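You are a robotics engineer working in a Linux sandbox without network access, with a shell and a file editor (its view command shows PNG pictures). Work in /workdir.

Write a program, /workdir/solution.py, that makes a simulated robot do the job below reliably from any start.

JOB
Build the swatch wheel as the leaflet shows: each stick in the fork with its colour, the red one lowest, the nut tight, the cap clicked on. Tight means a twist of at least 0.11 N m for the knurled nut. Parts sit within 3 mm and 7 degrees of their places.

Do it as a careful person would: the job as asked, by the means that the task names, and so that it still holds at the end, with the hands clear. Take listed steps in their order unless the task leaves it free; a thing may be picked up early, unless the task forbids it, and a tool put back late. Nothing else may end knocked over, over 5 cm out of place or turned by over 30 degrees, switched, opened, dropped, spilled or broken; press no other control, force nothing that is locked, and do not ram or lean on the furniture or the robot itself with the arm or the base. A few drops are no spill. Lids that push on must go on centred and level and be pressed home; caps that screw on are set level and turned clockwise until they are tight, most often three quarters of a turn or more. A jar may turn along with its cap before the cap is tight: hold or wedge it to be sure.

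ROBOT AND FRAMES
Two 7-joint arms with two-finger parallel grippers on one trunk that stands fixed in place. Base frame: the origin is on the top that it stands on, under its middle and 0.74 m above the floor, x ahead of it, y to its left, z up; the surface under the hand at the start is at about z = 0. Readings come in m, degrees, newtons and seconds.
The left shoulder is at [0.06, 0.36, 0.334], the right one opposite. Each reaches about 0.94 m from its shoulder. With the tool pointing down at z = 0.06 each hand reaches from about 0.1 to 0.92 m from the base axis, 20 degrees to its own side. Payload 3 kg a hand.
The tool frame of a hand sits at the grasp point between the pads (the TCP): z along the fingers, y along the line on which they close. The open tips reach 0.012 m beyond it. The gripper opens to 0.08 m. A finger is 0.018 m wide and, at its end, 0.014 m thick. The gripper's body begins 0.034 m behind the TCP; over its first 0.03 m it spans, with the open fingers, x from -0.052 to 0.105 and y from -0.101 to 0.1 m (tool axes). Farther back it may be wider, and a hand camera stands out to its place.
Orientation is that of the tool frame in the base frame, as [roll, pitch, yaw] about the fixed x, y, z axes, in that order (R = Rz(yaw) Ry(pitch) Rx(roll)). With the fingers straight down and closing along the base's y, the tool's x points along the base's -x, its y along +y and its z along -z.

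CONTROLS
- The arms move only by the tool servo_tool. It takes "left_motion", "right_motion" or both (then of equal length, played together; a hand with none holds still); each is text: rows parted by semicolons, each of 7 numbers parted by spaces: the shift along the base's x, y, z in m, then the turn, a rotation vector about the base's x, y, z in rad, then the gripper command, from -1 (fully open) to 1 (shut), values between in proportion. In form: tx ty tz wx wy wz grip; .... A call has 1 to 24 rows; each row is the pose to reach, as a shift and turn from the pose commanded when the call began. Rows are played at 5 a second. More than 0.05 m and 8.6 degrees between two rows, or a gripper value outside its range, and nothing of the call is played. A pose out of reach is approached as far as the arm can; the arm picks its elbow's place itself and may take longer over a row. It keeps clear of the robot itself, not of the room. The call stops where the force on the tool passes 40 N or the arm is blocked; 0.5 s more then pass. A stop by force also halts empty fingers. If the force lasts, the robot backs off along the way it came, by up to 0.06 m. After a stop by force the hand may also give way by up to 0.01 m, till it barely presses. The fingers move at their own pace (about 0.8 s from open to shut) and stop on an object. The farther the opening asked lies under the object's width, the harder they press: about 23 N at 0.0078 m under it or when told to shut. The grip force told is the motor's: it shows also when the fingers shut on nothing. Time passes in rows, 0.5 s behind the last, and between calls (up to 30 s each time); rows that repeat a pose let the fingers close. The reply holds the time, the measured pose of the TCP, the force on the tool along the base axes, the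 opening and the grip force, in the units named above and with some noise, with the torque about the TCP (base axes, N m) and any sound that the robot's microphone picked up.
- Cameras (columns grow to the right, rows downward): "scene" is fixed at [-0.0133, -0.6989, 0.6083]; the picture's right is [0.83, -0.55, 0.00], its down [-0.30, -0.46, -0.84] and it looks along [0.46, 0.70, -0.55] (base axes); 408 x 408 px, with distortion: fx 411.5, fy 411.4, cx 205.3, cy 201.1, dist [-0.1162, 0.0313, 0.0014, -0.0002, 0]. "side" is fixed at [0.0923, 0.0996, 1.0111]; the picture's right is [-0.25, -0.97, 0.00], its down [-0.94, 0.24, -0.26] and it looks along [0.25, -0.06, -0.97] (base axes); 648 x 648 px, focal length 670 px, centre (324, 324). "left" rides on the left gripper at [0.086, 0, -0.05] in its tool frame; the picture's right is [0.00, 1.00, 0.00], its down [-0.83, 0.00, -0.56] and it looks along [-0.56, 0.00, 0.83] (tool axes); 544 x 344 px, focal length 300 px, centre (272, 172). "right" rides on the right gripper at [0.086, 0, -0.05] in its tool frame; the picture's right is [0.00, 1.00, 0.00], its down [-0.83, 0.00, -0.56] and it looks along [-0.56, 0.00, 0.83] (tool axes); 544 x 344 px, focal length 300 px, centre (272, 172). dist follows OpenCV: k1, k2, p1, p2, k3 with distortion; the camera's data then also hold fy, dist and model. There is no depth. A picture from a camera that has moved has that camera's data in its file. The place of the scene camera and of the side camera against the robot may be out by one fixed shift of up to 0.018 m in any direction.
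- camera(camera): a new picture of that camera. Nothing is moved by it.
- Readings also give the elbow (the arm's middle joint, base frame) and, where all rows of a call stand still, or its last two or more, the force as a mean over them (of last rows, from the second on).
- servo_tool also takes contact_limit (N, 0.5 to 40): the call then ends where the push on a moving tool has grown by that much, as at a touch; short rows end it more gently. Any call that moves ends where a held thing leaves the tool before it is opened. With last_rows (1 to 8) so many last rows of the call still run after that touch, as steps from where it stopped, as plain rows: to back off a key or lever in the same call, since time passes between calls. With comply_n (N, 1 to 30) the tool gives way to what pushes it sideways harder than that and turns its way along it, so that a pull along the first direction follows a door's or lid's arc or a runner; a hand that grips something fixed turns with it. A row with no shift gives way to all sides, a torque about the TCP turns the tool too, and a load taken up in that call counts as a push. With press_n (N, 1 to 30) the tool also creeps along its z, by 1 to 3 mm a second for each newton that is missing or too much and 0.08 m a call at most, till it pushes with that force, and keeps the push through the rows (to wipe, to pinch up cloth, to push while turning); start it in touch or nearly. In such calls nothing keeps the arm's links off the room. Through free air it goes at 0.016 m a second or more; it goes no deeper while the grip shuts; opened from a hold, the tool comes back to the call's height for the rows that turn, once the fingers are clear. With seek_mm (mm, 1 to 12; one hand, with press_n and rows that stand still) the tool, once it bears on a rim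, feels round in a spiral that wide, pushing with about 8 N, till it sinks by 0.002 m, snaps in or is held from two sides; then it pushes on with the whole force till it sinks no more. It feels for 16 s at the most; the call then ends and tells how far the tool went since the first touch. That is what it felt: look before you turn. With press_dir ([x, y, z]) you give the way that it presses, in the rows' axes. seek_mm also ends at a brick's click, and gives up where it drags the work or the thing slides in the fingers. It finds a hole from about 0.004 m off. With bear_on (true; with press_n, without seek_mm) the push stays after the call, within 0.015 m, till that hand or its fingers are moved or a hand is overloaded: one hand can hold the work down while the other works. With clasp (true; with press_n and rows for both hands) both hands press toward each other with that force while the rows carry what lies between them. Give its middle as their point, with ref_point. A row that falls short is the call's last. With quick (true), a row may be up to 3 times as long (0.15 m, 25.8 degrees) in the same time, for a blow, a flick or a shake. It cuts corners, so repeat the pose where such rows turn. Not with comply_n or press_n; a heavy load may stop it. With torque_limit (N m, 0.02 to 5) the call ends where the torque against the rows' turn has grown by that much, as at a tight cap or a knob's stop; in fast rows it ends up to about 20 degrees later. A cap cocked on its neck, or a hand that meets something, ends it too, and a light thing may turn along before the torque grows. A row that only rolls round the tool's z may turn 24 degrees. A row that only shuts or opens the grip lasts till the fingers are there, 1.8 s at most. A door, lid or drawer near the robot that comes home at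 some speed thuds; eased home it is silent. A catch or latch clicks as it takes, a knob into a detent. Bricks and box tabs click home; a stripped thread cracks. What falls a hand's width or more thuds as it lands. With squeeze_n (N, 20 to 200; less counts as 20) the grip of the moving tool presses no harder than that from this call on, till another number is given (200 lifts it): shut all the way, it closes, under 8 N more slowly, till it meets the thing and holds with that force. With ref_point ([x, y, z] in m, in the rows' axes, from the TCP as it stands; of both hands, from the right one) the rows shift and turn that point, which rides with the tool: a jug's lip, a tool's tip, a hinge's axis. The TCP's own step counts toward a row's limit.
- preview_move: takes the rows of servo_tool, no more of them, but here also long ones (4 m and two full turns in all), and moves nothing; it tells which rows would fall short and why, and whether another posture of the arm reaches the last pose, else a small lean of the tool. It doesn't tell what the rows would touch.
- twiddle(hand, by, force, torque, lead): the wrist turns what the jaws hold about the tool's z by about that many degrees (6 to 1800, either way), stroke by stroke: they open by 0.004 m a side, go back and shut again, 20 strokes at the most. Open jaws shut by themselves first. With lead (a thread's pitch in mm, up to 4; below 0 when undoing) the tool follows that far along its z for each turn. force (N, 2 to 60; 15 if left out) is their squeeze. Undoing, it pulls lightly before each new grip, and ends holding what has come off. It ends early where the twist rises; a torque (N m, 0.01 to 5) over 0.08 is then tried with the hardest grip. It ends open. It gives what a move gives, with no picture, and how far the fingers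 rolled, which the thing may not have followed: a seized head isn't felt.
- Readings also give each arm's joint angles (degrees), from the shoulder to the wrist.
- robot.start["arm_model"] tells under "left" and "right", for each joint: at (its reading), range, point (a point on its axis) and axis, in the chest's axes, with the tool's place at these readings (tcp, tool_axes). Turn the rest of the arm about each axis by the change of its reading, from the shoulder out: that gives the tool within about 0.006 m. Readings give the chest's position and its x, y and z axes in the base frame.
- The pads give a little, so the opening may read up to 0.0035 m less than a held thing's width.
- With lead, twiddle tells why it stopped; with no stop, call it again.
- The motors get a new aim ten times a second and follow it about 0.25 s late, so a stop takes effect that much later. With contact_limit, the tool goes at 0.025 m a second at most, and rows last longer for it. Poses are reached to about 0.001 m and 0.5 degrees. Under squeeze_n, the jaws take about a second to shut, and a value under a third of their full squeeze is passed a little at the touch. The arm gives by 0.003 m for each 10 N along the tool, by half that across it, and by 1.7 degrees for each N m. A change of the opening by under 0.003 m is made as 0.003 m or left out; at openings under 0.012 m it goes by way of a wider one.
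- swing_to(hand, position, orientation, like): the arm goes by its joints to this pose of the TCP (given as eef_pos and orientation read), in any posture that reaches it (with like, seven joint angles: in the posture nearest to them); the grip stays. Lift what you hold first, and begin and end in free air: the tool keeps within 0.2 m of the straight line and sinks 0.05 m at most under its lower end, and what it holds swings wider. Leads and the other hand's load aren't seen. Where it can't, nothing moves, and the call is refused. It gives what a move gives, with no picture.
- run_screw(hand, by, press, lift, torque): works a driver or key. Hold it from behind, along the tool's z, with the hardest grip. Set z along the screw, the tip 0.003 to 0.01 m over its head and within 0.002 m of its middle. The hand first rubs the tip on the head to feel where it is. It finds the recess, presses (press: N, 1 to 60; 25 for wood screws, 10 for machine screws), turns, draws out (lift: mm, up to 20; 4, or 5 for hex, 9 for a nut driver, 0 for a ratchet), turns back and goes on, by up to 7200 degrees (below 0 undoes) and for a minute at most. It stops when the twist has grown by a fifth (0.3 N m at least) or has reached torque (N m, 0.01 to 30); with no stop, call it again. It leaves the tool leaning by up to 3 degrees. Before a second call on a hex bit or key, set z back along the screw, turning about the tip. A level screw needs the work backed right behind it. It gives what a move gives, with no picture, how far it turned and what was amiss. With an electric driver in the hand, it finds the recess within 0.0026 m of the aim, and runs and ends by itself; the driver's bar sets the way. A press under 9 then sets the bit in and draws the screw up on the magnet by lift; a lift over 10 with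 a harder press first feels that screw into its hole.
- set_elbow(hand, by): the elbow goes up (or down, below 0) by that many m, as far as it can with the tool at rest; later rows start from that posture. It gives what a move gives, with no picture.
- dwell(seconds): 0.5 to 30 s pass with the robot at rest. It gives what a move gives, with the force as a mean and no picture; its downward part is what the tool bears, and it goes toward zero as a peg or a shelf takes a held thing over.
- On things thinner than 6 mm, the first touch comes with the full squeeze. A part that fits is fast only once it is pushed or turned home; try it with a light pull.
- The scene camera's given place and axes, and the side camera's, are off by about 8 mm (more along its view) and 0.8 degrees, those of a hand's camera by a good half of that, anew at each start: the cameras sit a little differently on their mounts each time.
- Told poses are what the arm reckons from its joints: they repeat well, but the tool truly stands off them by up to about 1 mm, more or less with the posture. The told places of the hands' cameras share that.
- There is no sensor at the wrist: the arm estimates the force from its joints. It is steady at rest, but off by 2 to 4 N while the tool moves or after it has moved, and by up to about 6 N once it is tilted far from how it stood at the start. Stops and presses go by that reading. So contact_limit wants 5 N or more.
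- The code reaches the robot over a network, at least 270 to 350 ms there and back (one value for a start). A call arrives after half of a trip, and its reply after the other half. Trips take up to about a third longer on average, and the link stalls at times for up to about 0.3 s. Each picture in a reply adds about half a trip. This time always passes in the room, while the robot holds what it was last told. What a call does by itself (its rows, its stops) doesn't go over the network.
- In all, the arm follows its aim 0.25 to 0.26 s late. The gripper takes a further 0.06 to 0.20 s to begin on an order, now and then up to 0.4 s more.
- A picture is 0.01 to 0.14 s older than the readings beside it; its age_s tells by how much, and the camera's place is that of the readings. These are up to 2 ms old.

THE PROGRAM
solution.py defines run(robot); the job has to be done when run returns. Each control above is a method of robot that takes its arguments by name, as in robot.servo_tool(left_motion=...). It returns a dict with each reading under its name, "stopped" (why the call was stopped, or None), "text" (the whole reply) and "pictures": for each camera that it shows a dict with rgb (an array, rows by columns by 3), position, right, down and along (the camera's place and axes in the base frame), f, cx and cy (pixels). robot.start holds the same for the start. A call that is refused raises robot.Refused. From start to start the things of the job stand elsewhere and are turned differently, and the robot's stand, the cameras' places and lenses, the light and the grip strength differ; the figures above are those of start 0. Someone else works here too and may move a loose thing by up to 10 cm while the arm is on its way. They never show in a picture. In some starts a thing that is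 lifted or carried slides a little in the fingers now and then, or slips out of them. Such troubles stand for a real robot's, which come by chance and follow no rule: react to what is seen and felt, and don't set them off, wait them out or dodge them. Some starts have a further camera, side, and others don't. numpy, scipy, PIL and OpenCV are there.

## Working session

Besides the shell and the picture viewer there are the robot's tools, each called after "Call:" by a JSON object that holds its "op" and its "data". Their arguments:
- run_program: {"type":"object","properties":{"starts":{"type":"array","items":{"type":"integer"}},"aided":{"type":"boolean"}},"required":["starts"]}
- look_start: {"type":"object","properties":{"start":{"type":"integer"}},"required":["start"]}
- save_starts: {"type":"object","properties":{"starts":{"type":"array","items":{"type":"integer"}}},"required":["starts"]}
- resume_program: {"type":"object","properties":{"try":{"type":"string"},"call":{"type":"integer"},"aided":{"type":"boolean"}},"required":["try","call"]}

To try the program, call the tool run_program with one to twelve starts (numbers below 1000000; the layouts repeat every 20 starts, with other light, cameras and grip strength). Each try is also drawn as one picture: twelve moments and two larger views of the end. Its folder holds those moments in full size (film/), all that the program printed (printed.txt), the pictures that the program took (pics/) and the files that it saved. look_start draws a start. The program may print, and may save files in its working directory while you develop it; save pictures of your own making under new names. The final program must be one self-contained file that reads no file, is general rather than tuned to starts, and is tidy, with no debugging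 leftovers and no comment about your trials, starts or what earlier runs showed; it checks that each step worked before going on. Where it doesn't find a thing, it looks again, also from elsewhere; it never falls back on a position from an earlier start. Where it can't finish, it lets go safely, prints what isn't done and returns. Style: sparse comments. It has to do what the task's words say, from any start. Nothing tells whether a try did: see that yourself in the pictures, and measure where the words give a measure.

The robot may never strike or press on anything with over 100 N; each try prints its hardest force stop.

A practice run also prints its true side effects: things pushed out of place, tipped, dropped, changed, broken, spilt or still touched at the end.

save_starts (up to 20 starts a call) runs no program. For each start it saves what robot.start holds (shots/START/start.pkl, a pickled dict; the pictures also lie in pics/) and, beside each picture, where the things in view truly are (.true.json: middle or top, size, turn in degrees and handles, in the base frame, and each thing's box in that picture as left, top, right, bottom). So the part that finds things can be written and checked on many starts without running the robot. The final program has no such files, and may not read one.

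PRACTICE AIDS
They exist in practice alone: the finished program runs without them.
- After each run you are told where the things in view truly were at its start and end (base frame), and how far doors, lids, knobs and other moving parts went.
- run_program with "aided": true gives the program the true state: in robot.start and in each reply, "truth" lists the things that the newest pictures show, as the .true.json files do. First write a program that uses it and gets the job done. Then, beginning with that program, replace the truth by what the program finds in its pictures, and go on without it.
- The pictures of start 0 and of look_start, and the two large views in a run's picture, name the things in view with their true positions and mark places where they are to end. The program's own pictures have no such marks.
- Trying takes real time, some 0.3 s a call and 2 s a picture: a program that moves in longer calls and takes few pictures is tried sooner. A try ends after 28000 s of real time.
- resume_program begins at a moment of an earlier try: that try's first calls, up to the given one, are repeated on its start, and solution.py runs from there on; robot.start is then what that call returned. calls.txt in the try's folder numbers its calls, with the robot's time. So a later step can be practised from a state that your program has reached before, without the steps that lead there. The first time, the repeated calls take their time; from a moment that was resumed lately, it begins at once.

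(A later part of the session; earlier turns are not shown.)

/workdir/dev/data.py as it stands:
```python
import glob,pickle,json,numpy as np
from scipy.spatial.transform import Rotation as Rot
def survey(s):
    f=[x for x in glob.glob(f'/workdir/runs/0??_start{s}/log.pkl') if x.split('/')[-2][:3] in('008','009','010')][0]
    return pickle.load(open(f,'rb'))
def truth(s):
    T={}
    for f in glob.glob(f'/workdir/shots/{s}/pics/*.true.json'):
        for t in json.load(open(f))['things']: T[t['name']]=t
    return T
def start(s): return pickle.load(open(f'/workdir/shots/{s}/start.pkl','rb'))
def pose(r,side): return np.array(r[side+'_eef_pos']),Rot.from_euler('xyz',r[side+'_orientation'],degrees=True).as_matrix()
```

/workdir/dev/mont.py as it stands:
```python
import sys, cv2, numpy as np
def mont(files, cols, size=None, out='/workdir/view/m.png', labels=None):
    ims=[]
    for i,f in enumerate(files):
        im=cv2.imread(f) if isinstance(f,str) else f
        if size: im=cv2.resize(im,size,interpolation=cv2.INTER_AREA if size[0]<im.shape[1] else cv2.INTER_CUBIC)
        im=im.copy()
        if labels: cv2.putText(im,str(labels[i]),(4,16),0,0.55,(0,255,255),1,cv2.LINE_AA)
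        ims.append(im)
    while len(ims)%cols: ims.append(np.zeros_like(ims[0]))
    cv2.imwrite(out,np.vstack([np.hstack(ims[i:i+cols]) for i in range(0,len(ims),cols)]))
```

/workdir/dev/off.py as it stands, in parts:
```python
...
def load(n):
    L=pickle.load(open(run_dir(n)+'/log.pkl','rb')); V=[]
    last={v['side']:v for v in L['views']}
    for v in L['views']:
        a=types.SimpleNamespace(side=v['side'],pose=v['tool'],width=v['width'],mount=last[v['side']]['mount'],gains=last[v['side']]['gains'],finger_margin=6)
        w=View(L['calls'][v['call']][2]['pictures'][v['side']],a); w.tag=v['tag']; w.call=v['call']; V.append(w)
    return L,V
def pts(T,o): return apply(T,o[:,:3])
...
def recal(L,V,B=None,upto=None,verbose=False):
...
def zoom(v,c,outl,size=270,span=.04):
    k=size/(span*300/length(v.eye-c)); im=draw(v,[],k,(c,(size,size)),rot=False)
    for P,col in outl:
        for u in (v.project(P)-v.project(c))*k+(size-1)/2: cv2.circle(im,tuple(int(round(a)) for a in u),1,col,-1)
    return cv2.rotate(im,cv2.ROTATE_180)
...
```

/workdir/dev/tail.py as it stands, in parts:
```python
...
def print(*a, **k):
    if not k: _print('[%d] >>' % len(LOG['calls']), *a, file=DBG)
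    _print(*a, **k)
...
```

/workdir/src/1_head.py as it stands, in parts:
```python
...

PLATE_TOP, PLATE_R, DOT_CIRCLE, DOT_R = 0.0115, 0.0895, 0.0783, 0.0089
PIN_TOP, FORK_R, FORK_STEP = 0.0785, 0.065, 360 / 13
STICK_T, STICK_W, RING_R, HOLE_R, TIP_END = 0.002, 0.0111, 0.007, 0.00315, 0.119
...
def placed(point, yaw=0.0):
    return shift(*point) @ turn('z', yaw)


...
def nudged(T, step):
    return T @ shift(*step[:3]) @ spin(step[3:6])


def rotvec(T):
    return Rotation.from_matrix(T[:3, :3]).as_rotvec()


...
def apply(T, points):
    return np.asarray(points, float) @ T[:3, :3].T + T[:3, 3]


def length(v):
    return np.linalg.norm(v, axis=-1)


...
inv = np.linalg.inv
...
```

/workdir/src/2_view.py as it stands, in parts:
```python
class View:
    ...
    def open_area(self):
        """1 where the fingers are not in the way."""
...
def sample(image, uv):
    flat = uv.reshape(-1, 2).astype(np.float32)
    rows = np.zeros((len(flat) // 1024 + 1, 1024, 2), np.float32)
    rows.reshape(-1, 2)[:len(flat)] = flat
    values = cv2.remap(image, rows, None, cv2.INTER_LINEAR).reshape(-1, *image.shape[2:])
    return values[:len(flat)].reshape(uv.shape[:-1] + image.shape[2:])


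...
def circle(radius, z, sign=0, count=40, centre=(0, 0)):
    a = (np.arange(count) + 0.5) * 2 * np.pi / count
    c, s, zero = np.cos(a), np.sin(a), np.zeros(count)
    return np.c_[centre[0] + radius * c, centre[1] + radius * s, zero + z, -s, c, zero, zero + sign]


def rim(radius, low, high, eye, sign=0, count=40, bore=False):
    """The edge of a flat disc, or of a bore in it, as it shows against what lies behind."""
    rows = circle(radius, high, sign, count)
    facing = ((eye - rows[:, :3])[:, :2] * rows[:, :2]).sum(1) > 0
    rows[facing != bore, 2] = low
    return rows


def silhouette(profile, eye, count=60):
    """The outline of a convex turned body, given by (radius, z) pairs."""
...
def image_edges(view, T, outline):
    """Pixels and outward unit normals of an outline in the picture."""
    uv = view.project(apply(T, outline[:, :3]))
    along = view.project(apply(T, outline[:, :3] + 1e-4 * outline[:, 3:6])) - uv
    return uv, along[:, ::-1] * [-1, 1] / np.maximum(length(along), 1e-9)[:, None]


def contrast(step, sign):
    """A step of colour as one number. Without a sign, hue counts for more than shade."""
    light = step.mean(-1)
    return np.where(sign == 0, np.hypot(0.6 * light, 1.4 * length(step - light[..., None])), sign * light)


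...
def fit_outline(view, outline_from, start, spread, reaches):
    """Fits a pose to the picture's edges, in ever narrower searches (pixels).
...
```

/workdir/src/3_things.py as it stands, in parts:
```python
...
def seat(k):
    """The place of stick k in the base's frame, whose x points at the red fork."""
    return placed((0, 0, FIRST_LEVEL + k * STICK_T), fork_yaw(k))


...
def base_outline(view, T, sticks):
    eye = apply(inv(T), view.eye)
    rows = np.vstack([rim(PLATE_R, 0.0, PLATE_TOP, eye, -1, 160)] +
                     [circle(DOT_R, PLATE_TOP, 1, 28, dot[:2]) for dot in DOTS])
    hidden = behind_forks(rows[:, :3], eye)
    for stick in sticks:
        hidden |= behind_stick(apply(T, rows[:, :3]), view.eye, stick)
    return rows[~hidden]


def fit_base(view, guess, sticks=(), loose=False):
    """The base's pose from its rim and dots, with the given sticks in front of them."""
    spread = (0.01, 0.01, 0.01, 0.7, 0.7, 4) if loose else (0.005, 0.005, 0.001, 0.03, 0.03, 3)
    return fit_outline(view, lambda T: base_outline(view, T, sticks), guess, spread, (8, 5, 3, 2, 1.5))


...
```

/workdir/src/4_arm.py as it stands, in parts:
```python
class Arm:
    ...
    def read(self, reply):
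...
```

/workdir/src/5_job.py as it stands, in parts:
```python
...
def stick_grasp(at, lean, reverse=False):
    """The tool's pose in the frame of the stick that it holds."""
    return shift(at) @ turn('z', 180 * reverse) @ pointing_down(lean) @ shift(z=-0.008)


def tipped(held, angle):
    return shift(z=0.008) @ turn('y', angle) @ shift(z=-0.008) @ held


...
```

View /workdir/view/a.png

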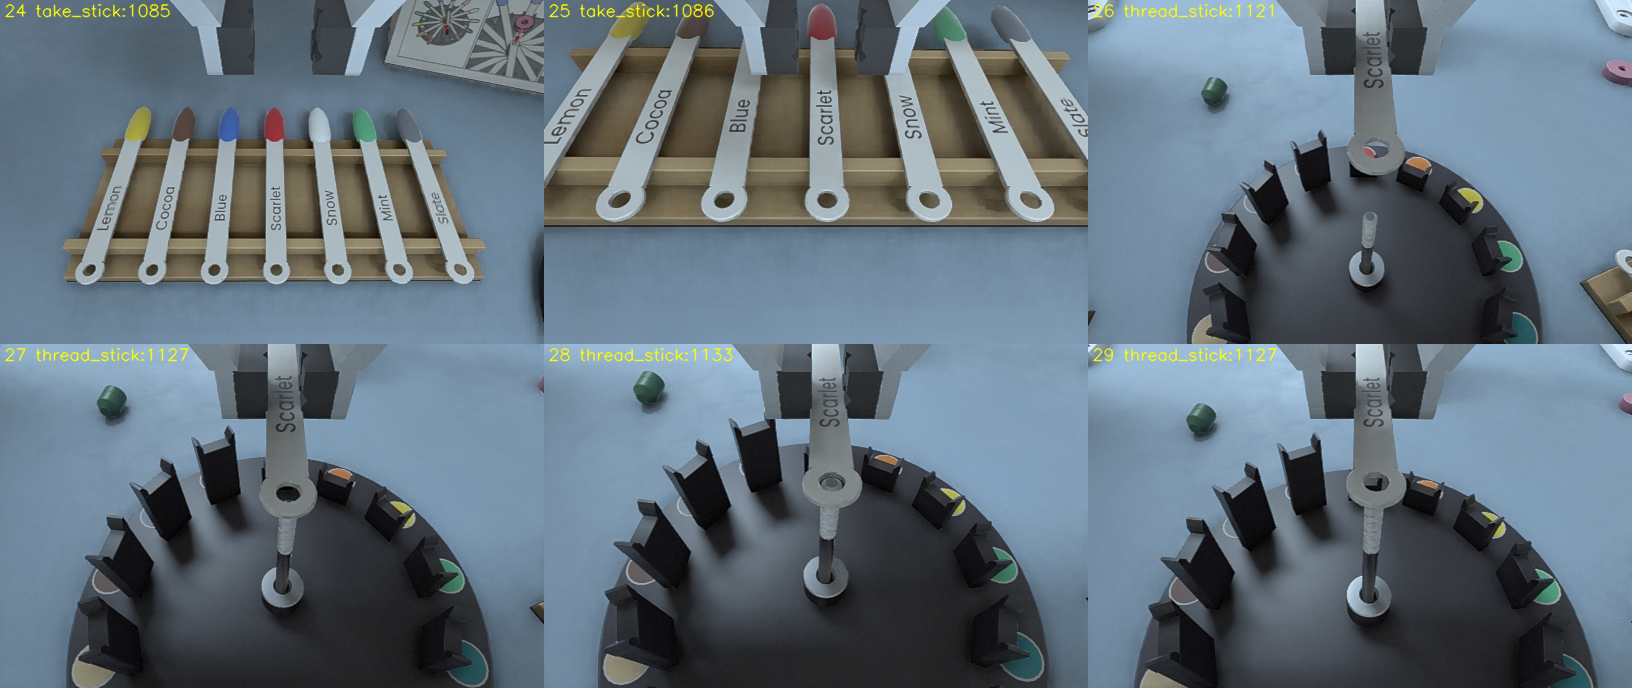

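```bash
cd /workdir; grep -E "hover|tipped|PLAN|held|seated" runs/020_start0/dbg.txt | cut -c1-90 | awk '{$1="";printf "%s |", $0} /seated/{print ""}' | cut -c1-260; cd dev; python3 -c "
from off import *
L,V=load('021')
B=placed((.32077,.00005,0),180.3)
for i in (27,28,29):
    v=V[i]; print(i,v.width,v.open_area().mean(), fit_base(v,B)[1], len(base_outline(v,B,[])))
mont([zoom(V[i],np.array([.32077,0,.0785]),[(pts(B,circle(.0025,PIN_TOP)),(0,0,255))],size=500,span=.03) for i in (27,28,29)],3,None,'/workdir/view/a.png',['27','28','29'])
"
```

```text
 PLAN collar left 0 [ 13.93 8.91 0. 144.73 0. 26.35 13.92] | held free collar [-0.07 0.16 0.2 ] [-0.04 1.45 0. ] 0.7895 | held near collar [0.26 0.16 0.16] [-0. 0.1 0. ] 0.8022 | held free collar [-1.68 -0.03 0.79] [-0.03 1.85 0. ] 0.9283 | held near collar [-
 PLAN orange right [0.04 0. 0.01] [ 27.64 -6.31 -0.01 164.35 0.07 22.03 30.23 | held [-0.15 -0.11 0.23] [ 0. -0.33 -0.01] 0.8254 | hover [ 0.58 -0.16 81.73] | tipped 1.0 0.5399 0.1786 | seated [1.5 1.5 0. ] 0.8523 0.8523 |
 PLAN yellow right [0.05 0. 0.01] [67.38 54.43 2.09 64.22 6.21 68.18 45.72] [ 63. | held [0.03 0.02 0.73] [ 0.15 0.63 -0.06] 0.9844 | hover [ 0.19 -0.27 81.48] | tipped 0.0 0.6297 0.2599 | seated [0. 0. 0.7] 0.863 0.863 |
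 PLAN green right [0.04 0. 0.01] [ 62.56 27.15 -0.01 113.69 -0.02 39.15 42.04] | held [-0.01 -0.1 0.37] [ 0.19 0.06 -0.11] 0.9274 | hover [-0.04 0.11 81.5 ] | tipped -0.5 0.627 0.226 | seated [1.5 1.5 0. ] 0.7638 0.7638 |
 PLAN teal right [0.04 0. 0.01] [ 16.35 -5.34 -0.35 160.29 5.48 34.72 13.64] | held [-0.27 -0.05 0.51] [ 0.1 -0.34 0.32] 0.9667 | hover [ 0.24 0.19 81.29] | tipped -1.5 0.5958 0.176 | seated [0. 0. 0.] 0.7918 0.7918 |
 PLAN blue right [0.04 0. 0.01] [68.54 37.22 0.01 96.18 0.02 46.62 48.09] [ 53.1 | held [-0.44 -0.14 0.53] [0.12 0.2 0.17] 0.9483 | hover [ 0.03 -0.1 81.74] | tipped 0.0 0.5234 0.2675 | seated [4.5 3. 0. ] 0.746 0.746 |
 PLAN purple right [0.04 0. 0.01] [ 31.94 -3.91 -0. 161.36 0.05 22.6 34.58 | held [-0.25 -0.18 0.02] [-0.02 -0.14 0.06] 0.9667 | hover [-0.23 -0.33 81.48] | tipped 0.0 0.6 0.265 | seated [1.5 1.5 0. ] 0.7315 0.7315 |
 PLAN pink right [0.04 0. 0.01] [ 6.15 -7.33 -0.22 162.58 2.5 34.7 6.23] | held [-0.34 -0.16 0.35] [ 0.09 -0.41 0.24] 1.0 | hover [ 0.07 -0.28 81.48] | tipped -1.0 0.6751 0.2911 | seated [0. 0. 0.] 0.8155 0.8155 |
 PLAN white right [0.04 0. 0.01] [ 64.71 30.21 -0.01 108.41 -0.04 41.35 44.27] | held [ 0.12 -0.23 1.01] [ 0.03 -0.01 0.36] 0.9655 | hover [-0.65 -0.35 81.95] | tipped -0.5 0.4316 0.1766 | seated [39. 0. -0.7] 0.5191 0.5191 |
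 PLAN beige left [0.04 0. 0.01] [ 61.94 34.84 -0. 100.34 -0.02 44.8 59.26] | held [ 1.29 0.04 -0.43] [ 0.16 -0.54 -0.02] 0.8094 | hover [ 0.32 0.11 81.29] | tipped 0.5 0.4743 0.1983 | seated [0. 1.5 0. ] 0.7452 0.7452 |
 PLAN brown left [0.04 0. 0.01] [ 5.25 -11.9 0.45 166.68 12.34 44.03 15.15] | held [-0.06 0.04 0.52] [0.06 0.61 0.32] 0.9677 | hover [ 0.28 -0.23 81.95] | tipped -2.0 0.4447 0.165 | seated [ 1.5 1.5 -0.7] 0.7176 0.7176 |
 PLAN grey left [0.04 0. 0.01] [ 35.2 -5.83 0. 163.74 -0. 22.08 55.7 ] [ | held [ 0.46 0.17 -0.12] [ 0.19 -0.02 -0.21] 0.8313 | hover [ 0.02 -0.11 82.05] | tipped -0.5 0.3881 0.1175 | seated [0. 0. 0.] 0.7116 0.7116 |
 PLAN black left [0.04 0. 0.01] [64.47 44.31 0.02 83.57 0.06 52.15 61.89] [ 59.44 | held [ 0.56 0.08 -0.19] [ 0.02 -1. 0. ] 0.7444 | hover [ 0.07 0.09 81.48] | tipped -0.5 0.3346 0.0969 | seated [0. 0. 0.] 0.7059 0.7059 |
27 0.0099 0.88734394 0.8298552327685885 154
28 0.0099 0.88734394 0.8461538461538461 138
29 0.0099 0.88734394 0.8120329135503523 143
```

View /workdir/view/a.png

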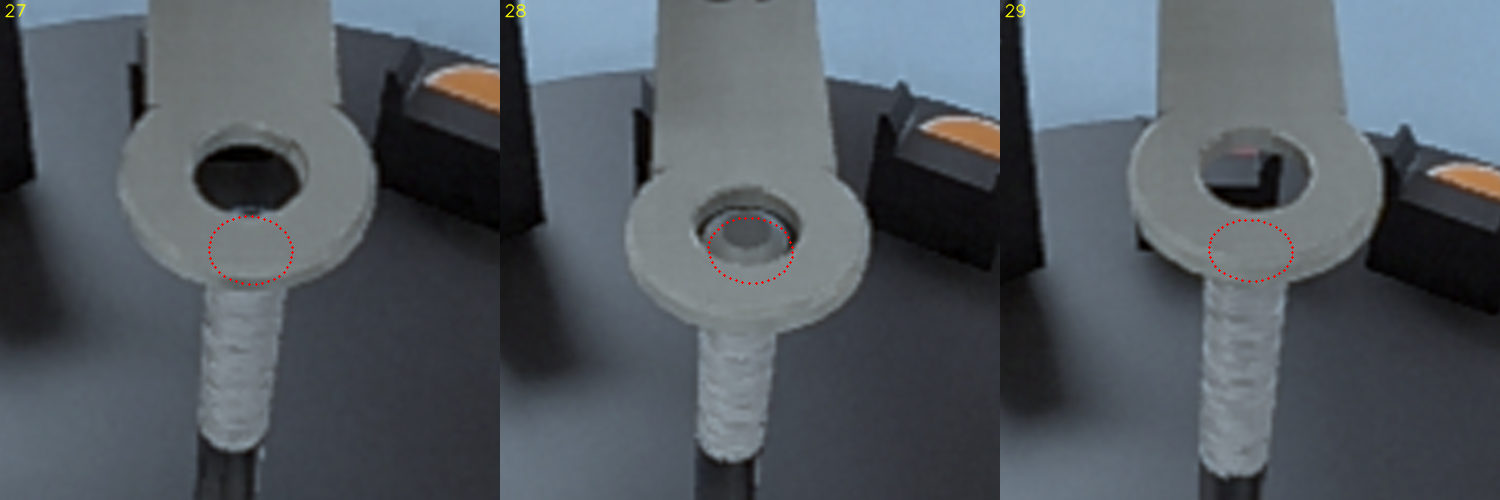

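```bash
cd /workdir/dev; cat > t16.py <<'E'
from off import *
L,V=load('020')
B=placed((.3205,0,0),180)
idx=[i for i,v in enumerate(V) if v.tag.startswith('thread_stick') and not V[i-1].tag.startswith('thread_stick')]
ims=[]
for k,i in enumerate(idx):
    v=V[i]; b,sh=fit_base(v,B,[B@seat(j) for j in range(k)]+[v.tool@inv(stick_grasp(.04,0))])
    eye=apply(inv(b),v.eye)
    o=silhouette([(.0025,.06),(.0025,PIN_TOP-.001),(.0015,PIN_TOP)],eye,90)
    print(k,v.arm.side,b[:3,3]*1e3,sh)
    ims.append(zoom(v,apply(b,(0,0,.074)),[(pts(b,o),(0,0,255)),(pts(b,circle(.0015,PIN_TOP,count=12)),(0,255,0))],size=320,span=.024))
mont(ims,5,None,'/workdir/view/a.png',[str(i) for i in idx])
E
python3 t16.py
```

```text
0 right [320.51  -0.08  -0.1 ] 0.9245283018867925
1 right [320.8   -0.19  -0.36] 0.8616325585047403
2 right [320.41  -0.53   0.04] 0.8515693781110976
3 right [320.09  -0.96  -0.47] 0.85
4 right [319.96  -0.62  -0.46] 0.9538461538461539
5 right [319.75  -0.44  -0.52] 0.9714285714285714
6 right [319.69  -0.31  -0.69] 0.9005516247871596
7 right [319.52  -0.17  -0.56] 0.9376816670099893
8 right [319.39   0.53  -0.17] 0.8373419090553565
9 left [319.23  -0.36  -0.06] 0.7527202351225748
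10 left [319.29   0.11  -0.29] 0.8410837786707711
11 left [319.34  -0.3   -0.5 ] 0.7562047302374366
12 left [319.38  -0.2   -0.5 ] 0.7655188852110825
```

View /workdir/view/a.png

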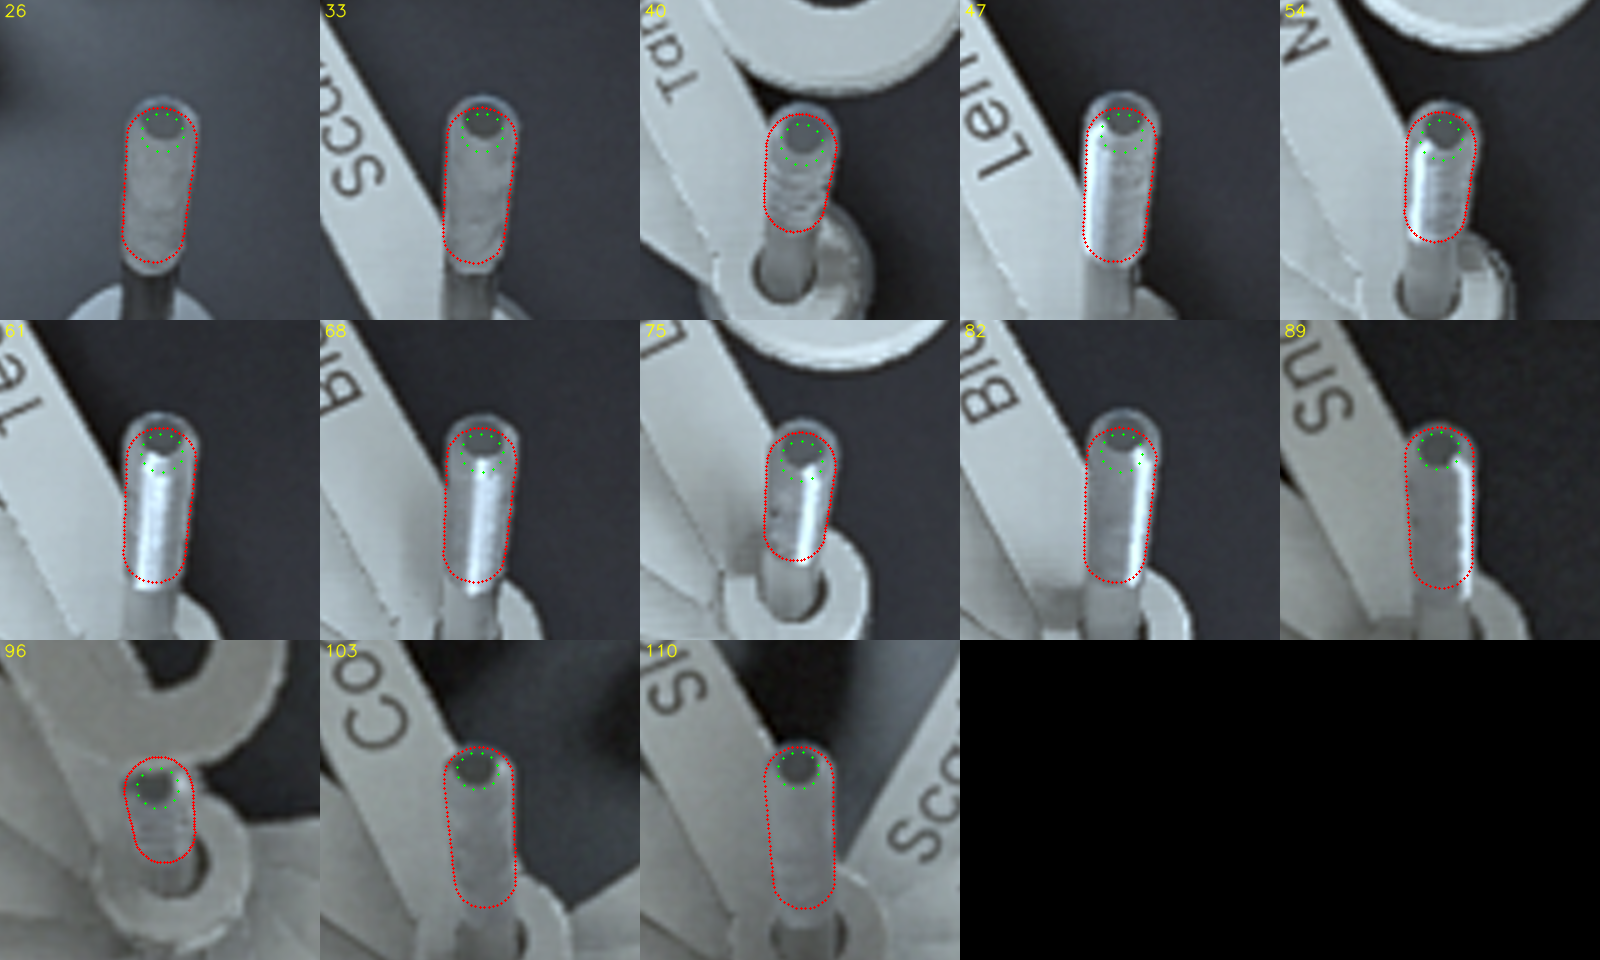

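```bash
cd /workdir/dev; cat > t16.py <<'E'
from off import *
L,V=load('020')
B=placed((.3205,0,0),180)
idx=[i for i,v in enumerate(V) if v.tag.startswith('thread_stick') and not V[i-1].tag.startswith('thread_stick')]
def pin_outline(eye):
    o=silhouette([(.0025,.064),(.0025,PIN_TOP-.001),(.0015,PIN_TOP)],eye,60)
    o=o[o[:,2]>.0645]; o[:,6]=1
    return np.vstack([o,circle(.0014,PIN_TOP,-1,16)])
def pins(verbose=True):
  for k,i in enumerate(idx):
    v=V[i]; st=[B@seat(j) for j in range(k)]+[v.tool@inv(stick_grasp(.04,0))]
    b,sh=fit_base(v,B,st); bl,_=fit_base(v,B,st,loose=True)
    p,s2=fit_outline(v,lambda T:pin_outline(apply(inv(T),v.eye)),b,(.002,.002,1e-6,1e-4,1e-4,1e-4),(5,3,2,1.5))
    R=(B@seat(k))[:3,:3].T
    print(k,v.arm.side,'base',R@(b-B)[:3,3]*1e3,'pin-base',R@(p-b)[:3,3]*1e3,'%.2f'%s2,'loose',R@(bl-B)[:3,3]*1e3,np.degrees(R@rotvec(bl@inv(B))),'pin-loose',R@(apply(p,(0,0,PIN_TOP))-apply(bl,(0,0,PIN_TOP)))*1e3)
pins()
B=recal(L,V,B,verbose=True); print(B[:3,3]); pins()
E
python3 t16.py; grep -A10 calibration ../runs/020_start0/dbg.txt | cut -c1-120 | head -30
```

```text
0 right base [-0.01  0.08 -0.1 ] pin-base [ 0.9  -0.12 -0.  ] 1.00 loose [ 0.47 -0.18 -0.08] [0.43 0.45 0.19] pin-loose [-0.19  0.73 -0.01]
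1 right base [-0.35  0.03 -0.36] pin-base [ 0.98 -0.12 -0.  ] 1.00 loose [ 0.02 -0.18 -0.21] [0.37 0.54 0.26] pin-loose [-0.14  0.59 -0.14]
2 right base [-0.38  0.37  0.04] pin-base [ 0.8  -0.16 -0.  ] 0.82 loose [-0.13  0.19  0.07] [0.29 0.38 0.21] pin-loose [ 0.03  0.42 -0.03]
3 right base [-0.91  0.52 -0.47] pin-base [ 1.27 -0.09 -0.  ] 1.00 loose [-0.8   0.36 -0.46] [0.34 0.27 0.66] pin-loose [0.81 0.54 0.  ]
4 right base [-0.77  0.29 -0.46] pin-base [ 0.86 -0.21 -0.  ] 0.81 loose [-0.41  0.35 -0.36] [-0.14  0.62  0.06] pin-loose [-0.35 -0.47 -0.1 ]
5 right base [-0.86  0.17 -0.52] pin-base [ 1.22 -0.04 -0.  ] 0.92 loose [-0.24  0.18 -0.43] [-0.01  0.58  0.07] pin-loose [-0.19 -0.07 -0.09]
6 right base [-0.86 -0.1  -0.69] pin-base [ 1.02 -0.18 -0.  ] 0.88 loose [-1.28 -0.06 -0.47] [-0.09  0.02 -0.47] pin-loose [ 1.42 -0.35 -0.22]
7 right base [-0.91 -0.4  -0.56] pin-base [ 0.96 -0.12 -0.  ] 0.75 loose [-0.87 -0.29 -0.63] [-0.21  0.06 -0.33] pin-loose [ 0.83 -0.52  0.07]
8 right base [-1.18 -0.34 -0.17] pin-base [ 1.44 -0.15 -0.  ] 0.83 loose [-1.1  -0.26 -0.26] [-0.1   0.01 -0.58] pin-loose [ 1.34 -0.37  0.1 ]
9 left base [-0.11 -1.32 -0.06] pin-base [ 0.15  0.04 -0.  ] 0.74 loose [-0.24 -1.34 -0.22] [-0.01  0.59 -0.06] pin-loose [-0.53  0.04  0.16]
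10 left base [ 0.04 -1.22 -0.29] pin-base [ 0.06  0.24 -0.  ] 0.55 loose [ 0.04 -1.11 -0.2 ] [-0.28  0.2  -0.03] pin-loose [-0.21 -0.25 -0.09]
11 left base [ 0.9  -0.79 -0.5 ] pin-base [ 0.19  0.12 -0.  ] 0.63 loose [ 0.82 -0.67 -0.57] [-0.4   0.39 -0.15] pin-loose [-0.26 -0.54  0.08]
12 left base [ 1.09 -0.34 -0.5 ] pin-base [ 0.33  0.01 -0.  ] 0.76 loose [ 0.99 -0.32 -0.52] [-0.2   0.51 -0.11] pin-loose [-0.27 -0.29  0.02]
left 13 [ -0.12  -0.31  -0.04  -1.2    0.38   1.23 319.27  -0.21  -0.01] cost 4.0
right 9 [  0.05  -0.09  -0.01  -0.36  -0.2   -0.26 320.14  -0.09   0.01] cost 3.2
[ 0.32 -0.    0.  ]
0 right base [-0.4  -0.01 -0.15] pin-base [ 0.91 -0.09 -0.  ] 1.00 loose [ 0.1  -0.28 -0.07] [0.43 0.41 0.12] pin-loose [-0.15  0.77 -0.08]
1 right base [-0.63 -0.22 -0.36] pin-base [ 0.93 -0.09 -0.  ] 1.00 loose [-0.27 -0.42 -0.24] [0.35 0.53 0.19] pin-loose [-0.16  0.58 -0.12]
2 right base [-0.52  0.02  0.03] pin-base [ 0.76 -0.13 -0.  ] 0.82 loose [-0.28 -0.16  0.05] [0.28 0.36 0.16] pin-loose [ 0.03  0.43 -0.02]
3 right base [-0.85  0.16 -0.49] pin-base [ 1.22 -0.07 -0.  ] 1.00 loose [-0.77 -0.01 -0.5 ] [0.33 0.24 0.6 ] pin-loose [0.8  0.55 0.01]
4 right base [-0.58 -0.03 -0.5 ] pin-base [ 0.85 -0.18 -0.  ] 0.81 loose [-0.21  0.05 -0.37] [-0.14  0.6   0.  ] pin-loose [-0.35 -0.46 -0.13]
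5 right base [-0.52 -0.   -0.48] pin-base [ 1.14 -0.01 -0.  ] 0.92 loose [ 0.07  0.04 -0.44] [-0.04  0.57 -0.01] pin-loose [-0.24 -0.11 -0.04]
6 right base [-0.53 -0.1  -0.69] pin-base [ 1.   -0.15 -0.  ] 0.88 loose [-0.91 -0.05 -0.49] [-0.1   0.02 -0.51] pin-loose [ 1.36 -0.34 -0.2 ]
7 right base [-0.59 -0.23 -0.57] pin-base [ 0.92 -0.09 -0.  ] 0.75 loose [-0.55 -0.12 -0.65] [-0.21  0.06 -0.38] pin-loose [ 0.8  -0.48  0.08]
8 right base [-1.   -0.07 -0.16] pin-base [ 1.41 -0.1  -0.  ] 0.83 loose [-0.88  0.04 -0.28] [-0.1   0.01 -0.63] pin-loose [ 1.28 -0.33  0.12]
9 left base [-0.15 -0.92 -0.14] pin-base [ 0.09 -0.05 -0.  ] 0.74 loose [-0.26 -0.95 -0.29] [ 0.04  0.53 -0.17] pin-loose [-0.53  0.04  0.15]
10 left base [-0.14 -0.87 -0.26] pin-base [-0.04  0.17 -0.  ] 0.55 loose [-0.13 -0.79 -0.19] [-0.22  0.15 -0.17] pin-loose [-0.26 -0.2  -0.07]
11 left base [ 0.56 -0.5  -0.54] pin-base [ 0.09  0.02 -0.  ] 0.63 loose [ 0.47 -0.4  -0.62] [-0.38  0.36 -0.27] pin-loose [-0.32 -0.6   0.09]
12 left base [ 0.66 -0.27 -0.51] pin-base [ 0.22 -0.04 -0.  ] 0.76 loose [ 0.56 -0.25 -0.6 ] [-0.15  0.44 -0.21] pin-loose [-0.28 -0.27  0.1 ]
[39] calibration right [  4.05  -1.84  -0.55  -7.71  -7.33  -1.36 320.14  -0.08   0.01] 
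 [[ 0.07  0.49  0.48  0.81  0.29 -0.46]
 [-0.09 -0.26  0.58  0.56  0.2  -0.31]
 [-0.16 -0.08  0.64 -0.09  0.15  0.1 ]
 [ 0.19 -0.07 -0.23  0.62 -0.05  0.3 ]
 [-0.08 -0.28 -0.3   0.21 -0.61  0.06]
 [-0.41  0.35 -0.27  0.85 -0.02  0.2 ]
 [ 0.31  0.03  0.1   0.22  0.67  0.47]
 [ 0.02  0.01  0.11  0.54  0.58 -0.03]
 [ 0.13 -0.04  0.74 -0.69  0.23 -0.35]]
[40]   r [ 291.  -168.9  522.1] w 0.0799 F [ 0.2  0.3 -0.5] q [ 43.  -45.7   3.7 131.6 -10.9  93.6 -65.3] 
--
[64] calibration left [ -3.52  -3.94 -11.17  -6.27  -1.    -1.72 319.26  -0.24  -0.02] 
 [[-0.3  -0.22  0.43 -0.58  0.22  0.15]
 [-0.01  0.06  0.46 -0.55 -0.   -0.11]
 [-0.42 -0.08  0.38 -0.11  0.14 -0.12]
 [ 0.03  0.32  0.03 -0.64  0.1   0.37]
 [ 0.13 -0.33 -0.23 -0.1  -0.65 -0.35]
 [ 0.07  0.11 -0.1  -0.58 -0.13  0.08]
 [-0.11 -0.14 -0.5  -0.17  0.58  0.07]
 [ 0.59  0.17 -0.1  -0.37  0.12 -0.24]
 [-0.57 -0.04  0.5   0.63  0.33  0.16]]
[64] leaflet [ 0.51 -0.01  0.  ] 4.0
```

```bash
cd /workdir/dev; cat > t17.py <<'E'
from off import *
run=sys.argv[1]; L,V=load(run)
B=placed((.320,0,0),180)
def pin_outline(eye):
    o=silhouette([(.0025,.064),(.0025,PIN_TOP-.001),(.0015,PIN_TOP)],eye,60)
    o=o[o[:,2]>.0645]; o[:,6]=1
    return np.vstack([o,circle(.0014,PIN_TOP,-1,16)])
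def targets(view,T,outline,reach=1.5):
    image, clear = view.image(0.6), view.open_area()
    uv, normal = image_edges(view, T, outline); seen = sample(clear, uv) > 0.5
    outline, uv, normal = outline[seen], uv[seen], normal[seen]
    steps = np.arange(-reach - 1, reach + 1.1, 0.5); spots = uv[:, None] + steps[:, None] * normal[:, None]
    profile = sample(image, spots); sign = outline[:, 6]
    slope = contrast(profile[:, :-2] - profile[:, 2:], sign[:, None]); left, mid, right = slope[:, :-2], slope[:, 1:-1], slope[:, 2:]
    peaks = np.where((mid >= left) & (mid > right), mid, 0); best = peaks.argmax(1)
    left, mid, right, peak = (a[np.arange(len(best)), best] for a in (left, mid, right, peaks))
    off = steps[2:-2][best] + 0.25 * np.clip((right - left) / np.maximum(2 * mid - left - right, 1e-6), -1, 1)
    ok=peak>4
    return outline[ok],normal[ok],((uv*normal).sum(1)+off)[ok]
obs={'left':[],'right':[]}; k=0
for i,v in enumerate(V):
    st=[B@seat(j) for j in range(k)]
    if v.tag.startswith('thread') or v.tag.startswith('<lambda>'): st.append(v.tool@inv(stick_grasp(.04,0)))
    if v.tag.startswith('add_stick') and v.width>.015: k+=1; st=[B@seat(j) for j in range(k)]
    if not(v.tag.startswith('view_from') or (v.tag.startswith('thread') and not V[i-1].tag.startswith('thread')) or (v.tag.startswith('add_stick') and v.width>.015)): continue
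    b,sh=fit_base(v,B,st,loose=True)
    if sh<.7: continue
    o=[targets(v,b,base_outline(v,b,st))]
    p,s2=fit_outline(v,lambda T:pin_outline(apply(inv(T),v.eye)),b,(.002,.002,1e-6,1e-4,1e-4,1e-4),(4,3,2,1.5))
    if s2>.6 and length(v.eye-B[:3,3])<.3: o.append(targets(v,p,pin_outline(apply(inv(p),v.eye))))
    obs[v.arm.side].append((v,[np.concatenate(a) for a in zip(*o)]))
for side,O in obs.items():
  m0=O[0][0].arm.mount; n=len(O)
  for free in ([],[13],[10,11,12,13,14],[10,11,12,13,14,15,16,17,18]):
    sig=np.r_[[.01]*3,[.02]*3,.01,.01,.0002,.05, 5,5,.002*0+.05,.002,5, .002,.002,.002,.002,.5]; mask=np.ones(20); mask[10:19]=1e-6; mask[free]=1
    def res(x,split=False):
        g=x[:20]*sig*mask; out=[x[:20]]; Bq=placed(B[:3,3]+g[6:9],180+np.degrees(g[9])); M=nudged(m0,g); pin=[]
        for j,(v,(o,nrm,t)) in enumerate(O):
            e=x[20+6*j:26+6*j]; cam=nudged(v.tool,e*np.r_[[.0004]*3,[.0007]*3])@M
            P=o[:,:3].copy(); isp=P[:,2]>.06; P[isp,2]+=g[13]
            rimr=(length(P[:,:2])>.089); dots=~isp&~rimr
            P[rimr,:2]*=1+g[15]/.0895; P[dots,:2]*=1+g[16]/.078; P[dots,2]+=g[17]; P[rimr&(P[:,2]>.005),2]+=g[18]
            C=apply(inv(cam)@Bq,P); xy=C[:,:2]/C[:,2:]; xy=xy*(1+g[12]*(xy**2).sum(1,keepdims=True))
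            uv=xy*(v.focal+g[14])+v.centre+g[10:12]
            r=((uv*nrm).sum(1)+o[:,6]*g[19]-t)/.3
            r=np.sign(r)*np.sqrt(np.log1p(r**2))*np.where(isp,.8,.5); out+=[e,r]
        return np.concatenate(out)
    f=least_squares(res,np.zeros(20+6*n),max_nfev=12); g=f.x[:20]*sig*mask
    print(side,n,'cost %.0f'%f.cost,'t',g[:3]*1e3,'rot',np.degrees(g[3:6]),'B',g[6:9]*1e3,'pp',g[10:12],'k1 %.4f pin %.2f f %.2f'%(g[12],g[13]*1e3,g[14]),'dims',g[15:19]*1e3,'bias %.2f'%g[19])
E
time python3 t17.py 020
```

```text
left 17 cost 312 t [-0.23  0.    0.09] rot [0.   0.06 0.04] B [-0.78 -0.26  0.04] pp [ 0. -0.] k1 -0.0000 pin 0.00 f 0.00 dims [ 0. -0.  0. -0.] bias 0.18
left 17 cost 305 t [-0.26  0.24  0.06] rot [0.05 0.06 0.02] B [-0.79 -0.25  0.05] pp [0. 0.] k1 -0.0000 pin 0.35 f -0.00 dims [ 0. -0.  0. -0.] bias 0.17
left 17 cost 303 t [-0.14  0.3  -0.14] rot [-0.08  0.14 -0.02] B [-0.76 -0.25  0.04] pp [0.56 0.83] k1 -0.0035 pin 0.39 f 0.40 dims [ 0. -0.  0. -0.] bias 0.17
left 17 cost 219 t [-0.18  0.57  0.17] rot [0.11 0.07 0.02] B [-0.78 -0.22  0.04] pp [0.15 0.06] k1 -0.0013 pin 0.71 f 0.31 dims [ 0.53 -0.32  0.7  -1.6 ] bias 0.22
right 27 cost 449 t [ 0.2  -0.66 -0.06] rot [-0.19 -0.03 -0.09] B [ 0.14 -0.08 -0.08] pp [0. 0.] k1 -0.0000 pin 0.00 f 0.00 dims [ 0. -0.  0. -0.] bias 0.17
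right 27 cost 432 t [ 0.2  -0.33 -0.07] rot [-0.12 -0.04 -0.05] B [ 0.14 -0.1  -0.08] pp [-0.  0.] k1 0.0000 pin 0.58 f 0.00 dims [ 0. -0.  0. -0.] bias 0.15
right 27 cost 424 t [ 0.27  0.01 -0.79] rot [-0.45  0.01 -0.05] B [ 0.12 -0.09 -0.05] pp [0.37 2.2 ] k1 -0.0020 pin 0.78 f 0.81 dims [ 0. -0.  0. -0.] bias 0.15
right 27 cost 280 t [ 0.24 -0.14  0.31] rot [-0.05 -0.02  0.02] B [ 0.1  -0.09  0.04] pp [0.21 0.31] k1 -0.0001 pin 0.38 f 0.48 dims [ 0.58 -0.31  0.3  -2.16] bias 0.17
real	0m50.109s
user	1m5.122s
sys	0m0.715s
```

```bash
cd /workdir; python3 - <<'E'
p='src/1_head.py'; s=open(p).read()
s=s.replace("PLATE_TOP, PLATE_R, DOT_CIRCLE, DOT_R = 0.0115, 0.0895, 0.0783, 0.0089\nPIN_TOP, FORK_R, FORK_STEP = 0.0785,","PLATE_TOP, PLATE_R, DOT_CIRCLE, DOT_R = 0.012, 0.09, 0.078, 0.0089\nPIN_TOP, FORK_R, FORK_STEP = 0.079,")
open(p,'w').write(s)
p='src/3_things.py'; s=open(p).read()
s=s.replace("""    rows = np.vstack([rim(PLATE_R, 0.0, PLATE_TOP, eye, -1, 160)] +""","""    rows = np.vstack([rim(PLATE_R, 0.0, PLATE_TOP - 0.002, eye, -1, 160)] +""")
open(p,'w').write(s)
p='dev/t17.py'; s=open(p).read()
s=s.replace("B=placed((.320,0,0),180)","B=L['base'] if 'base' in L else placed((.320,0,0),180)")
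s=s.replace("for free in ([],[13],[10,11,12,13,14],[10,11,12,13,14,15,16,17,18]):","for free in ([],[13,15,16,17,18,20,21]):")
s=s.replace(".002,.002,.002,.002,.5]; mask=np.ones(20); mask[10:19]=1e-6;",".002,.002,.002,.002,.5,.002,.001]; mask=np.ones(22); mask[10:19]=mask[20:]=1e-6;")
s=s.replace("x[:20]","x[:22]").replace("x[20+6*j:26+6*j]","x[22+6*j:28+6*j]").replace("np.zeros(20+6*n)","np.zeros(22+6*n)")
s=s.replace("            C=apply(","            P[rimr&(o[:,2]<.005),2]+=g[20]; P[dots,:2]+=g[21]*np.c_[o[dots,4],-o[dots,3]]\n            C=apply(")
s=s.replace("'bias %.2f'%g[19]","'bias %.2f'%g[19],'bot,dotr',g[20:22]*1e3")
open(p,'w').write(s)
E
cd dev; export OMP_NUM_THREADS=1 OPENBLAS_NUM_THREADS=1; (python3 t17.py 020; python3 t17.py 017_start21) > /tmp/a.txt 2>&1 & (for r in 017_start42 017_start63 017_start87; do python3 t17.py $r; done) > /tmp/b.txt 2>&1; wait; cat /tmp/a.txt /tmp/b.txt | sed 's/pp .*k1 [-0-9.]* //'
```

```text
left 17 cost 253 t [-0.28  0.35  0.32] rot [0.09 0.06 0.03] B [-0.77 -0.21  0.06] pin 0.00 f 0.00 dims [ 0.  0. -0.  0.] bias 0.22 bot,dotr [ 0. -0.]
left 17 cost 245 t [-0.27  0.64  0.  ] rot [0.12 0.06 0.03] B [-0.75 -0.18  0.02] pin 0.54 f 0.00 dims [0.12 0.02 0.51 0.19] bias 0.27 bot,dotr [ 0.64 -0.08]
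right 27 cost 289 t [ 0.18 -0.25  0.29] rot [-0.06 -0.04 -0.02] B [ 0.12 -0.08 -0.02] pin 0.00 f 0.00 dims [-0.  0.  0. -0.] bias 0.18 bot,dotr [ 0. -0.]
right 27 cost 274 t [ 0.22 -0.07  0.35] rot [ 0.   -0.05  0.03] B [ 0.11 -0.09  0.  ] pin 0.10 f -0.00 dims [ 0.18  0.08  0.02 -0.49] bias 0.18 bot,dotr [ 0.78 -0.07]
left 9 cost 176 t [-0.54  0.88 -1.78] rot [ 0.21  0.18 -0.12] B [-0.01 -0.16  0.02] pin -0.00 f 0.00 dims [ 0. -0.  0. -0.] bias 0.20 bot,dotr [ 0. -0.]
left 9 cost 167 t [-0.51  1.02 -1.97] rot [ 0.23  0.18 -0.13] B [ 0.01 -0.15  0.01] pin 0.13 f 0.00 dims [ 0.17  0.03  0.29 -0.06] bias 0.30 bot,dotr [ 0.58 -0.12]
right 9 cost 157 t [ 0.28  0.36 -1.71] rot [ 0.11 -0.11  0.07] B [-0.1  -0.83  0.05] pin 0.00 f -0.00 dims [ 0.  0.  0. -0.] bias 0.13 bot,dotr [ 0. -0.]
right 9 cost 145 t [ 0.3   0.69 -2.36] rot [ 0.15 -0.12  0.11] B [-0.06 -0.87  0.02] pin 0.65 f 0.00 dims [0.21 0.13 0.55 0.09] bias 0.17 bot,dotr [ 1.05 -0.1 ]
left 9 cost 146 t [-0.68  0.75 -1.69] rot [ 0.18  0.22 -0.11] B [-0.07 -0.25  0.01] pin 0.00 f 0.00 dims [-0. -0.  0. -0.] bias 0.25 bot,dotr [ 0. -0.]
left 9 cost 136 t [-0.69  0.89 -1.93] rot [ 0.2   0.23 -0.11] B [-0.06 -0.24  0.01] pin 0.13 f 0.00 dims [ 0.22  0.07  0.2  -0.22] bias 0.33 bot,dotr [ 0.46 -0.11]
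right 8 cost 149 t [-0.04 -0.18 -1.75] rot [-0.02 -0.04  0.01] B [ 0.26 -0.05  0.01] pin -0.00 f -0.00 dims [ 0.  0.  0. -0.] bias 0.24 bot,dotr [ 0. -0.]
right 8 cost 141 t [ 0.06 -0.03 -2.1 ] rot [ 0.01 -0.07  0.05] B [ 0.24 -0.08  0.01] pin 0.11 f 0.00 dims [ 0.3   0.13  0.04 -0.42] bias 0.31 bot,dotr [ 1.23 -0.09]
left 9 cost 173 t [-0.38  0.94 -1.73] rot [ 0.22  0.14 -0.09] B [ 0.01 -0.21  0.04] pin -0.00 f 0.00 dims [ 0. -0.  0. -0.] bias 0.20 bot,dotr [-0. -0.]
left 9 cost 169 t [-0.36  1.1  -2.15] rot [ 0.23  0.14 -0.09] B [ 0.04 -0.19  0.02] pin 0.37 f 0.00 dims [0.13 0.05 0.45 0.21] bias 0.26 bot,dotr [ 0.6  -0.08]
right 9 cost 146 t [ 0.32  0.41 -1.74] rot [ 0.11 -0.08 -0.03] B [ 0.09 -0.14  0.01] pin 0.00 f 0.00 dims [-0.  0.  0. -0.] bias 0.14 bot,dotr [ 0. -0.]
right 9 cost 136 t [ 0.33  0.56 -2.2 ] rot [ 0.13 -0.09 -0.01] B [ 0.1  -0.16  0.01] pin 0.19 f 0.00 dims [ 0.26  0.19  0.1  -0.23] bias 0.19 bot,dotr [ 0.58 -0.1 ]
left 9 cost 162 t [-0.79  0.67 -1.71] rot [ 0.15  0.23 -0.03] B [-0.09 -0.25  0.03] pin 0.00 f 0.00 dims [-0.  0.  0. -0.] bias 0.11 bot,dotr [-0. -0.]
left 9 cost 149 t [-0.78  0.91 -2.04] rot [ 0.18  0.23 -0.03] B [-0.06 -0.23  0.02] pin 0.42 f 0.00 dims [0.12 0.04 0.51 0.16] bias 0.21 bot,dotr [ 0.46 -0.14]
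right 8 cost 141 t [-0.21  0.28 -1.7 ] rot [0.07 0.   0.12] B [ 0.22 -0.3   0.03] pin 0.00 f -0.00 dims [ 0. -0. -0. -0.] bias 0.26 bot,dotr [ 0. -0.]
right 8 cost 132 t [-0.13  0.57 -2.36] rot [ 0.11 -0.03  0.18] B [ 0.24 -0.35  0.01] pin 0.49 f -0.00 dims [ 0.32  0.1   0.41 -0.13] bias 0.33 bot,dotr [ 0.59 -0.08]
```

```bash
cd /workdir; sed -i 's/PLATE_TOP, PLATE_R, DOT_CIRCLE, DOT_R = 0.012, 0.09, 0.078, 0.0089/PLATE_TOP, PLATE_R, DOT_CIRCLE, DOT_R = 0.0122, 0.0901, 0.078, 0.0088/; s/PIN_TOP, FORK_R, FORK_STEP = 0.079,/PIN_TOP, FORK_R, FORK_STEP = 0.0793,/' src/1_head.py; sed -i 's/rim(PLATE_R, 0.0, PLATE_TOP - 0.002, eye, -1, 160)/rim(PLATE_R, 0.0006, 0.01, eye, -1, 160)/' src/3_things.py; cd dev; sed -i 's/^pins()$//; s/B=recal(L,V,B,verbose=True)/B=recal(L,V,B,upto=65,verbose=True)/' t16.py; python3 t16.py; python3 - <<'E'
from off import *
L,V=load('021')
v=V[29]; B=placed((.32077,.00005,0),180.3)
held=tipped(inv(stick_grasp(.04,0)),6)
print(len(base_outline(v,B,[v.tool@held])), apply(inv(v.tool@held),v.eye))
print(fit_base(v,B,[v.tool@held])[1])
E
```

```text
left 9 [ -0.09   0.2    0.23   0.92   0.56  -0.84 319.29  -0.22  -0.01] cost 0.8
right 9 [  0.16   0.12   0.26   0.72  -0.67   0.56 320.14  -0.06   0.01] cost 0.9
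[ 0.32 -0.    0.  ]
0 right base [0.04 0.05 0.02] pin-base [ 0.12  0.01 -0.  ] 1.00 loose [ 0.06 -0.11  0.07] [0.28 0.07 0.06] pin-loose [ 0.01  0.54 -0.05]
1 right base [-0.25 -0.15 -0.13] pin-base [ 0.13 -0.01 -0.  ] 1.00 loose [-0.23 -0.32 -0.07] [0.3  0.16 0.1 ] pin-loose [-0.11  0.58 -0.05]
2 right base [-0.28  0.05  0.14] pin-base [ 0.37 -0.02 -0.  ] 0.81 loose [-0.2  -0.05  0.2 ] [0.19 0.16 0.12] pin-loose [ 0.07  0.34 -0.06]
3 right base [-0.59  0.25 -0.22] pin-base [ 0.53 -0.05  0.  ] 1.00 loose [-0.65  0.07 -0.28] [ 0.27 -0.05  0.42] pin-loose [0.66 0.5  0.06]
4 right base [-0.31 -0.02 -0.32] pin-base [ 0.31 -0.09 -0.  ] 0.81 loose [-0.24  0.08 -0.28] [-0.17  0.18 -0.  ] pin-loose [-0.   -0.43 -0.04]
5 right base [-0.1  0.  -0.3] pin-base [ 0.32  0.07 -0.  ] 0.90 loose [-0.02  0.06 -0.28] [-0.08  0.15  0.03] pin-loose [ 0.04 -0.1  -0.02]
6 right base [-0.45 -0.07 -0.29] pin-base [ 0.45 -0.06 -0.  ] 0.87 loose [-0.39  0.08 -0.26] [-0.22  0.16 -0.09] pin-loose [ 0.18 -0.52 -0.03]
7 right base [-0.25 -0.25 -0.45] pin-base [ 0.38  0.02 -0.  ] 0.76 loose [-0.17 -0.13 -0.52] [-0.22  0.07 -0.02] pin-loose [ 0.21 -0.41  0.07]
8 right base [-0.19  0.06 -0.23] pin-base [ 0.38 -0.14 -0.  ] 0.83 loose [-0.3   0.16 -0.18] [-0.14 -0.01 -0.2 ] pin-loose [ 0.5  -0.44 -0.05]
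9 left base [-0.22 -1.01 -0.14] pin-base [ 0.05  0.06 -0.  ] 0.73 loose [-0.24 -1.02 -0.13] [-0.02  0.14 -0.02] pin-loose [-0.12  0.03 -0.01]
10 left base [ 0.01 -0.85 -0.13] pin-base [-0.13  0.15 -0.  ] 0.57 loose [-0.04 -0.75 -0.16] [-0.21 -0.1   0.02] pin-loose [ 0.06 -0.23  0.03]
11 left base [ 0.52 -0.59 -0.51] pin-base [ 0.02  0.13 -0.  ] 0.63 loose [ 0.5  -0.46 -0.51] [-0.33  0.02 -0.11] pin-loose [ 0.01 -0.46 -0.  ]
12 left base [ 0.6  -0.34 -0.42] pin-base [ 0.11  0.06 -0.  ] 0.76 loose [ 0.58 -0.26 -0.45] [-0.21  0.05 -0.08] pin-loose [ 0.06 -0.31  0.03]
146 [-0.05  0.    0.05]
0.7837578819857702
```

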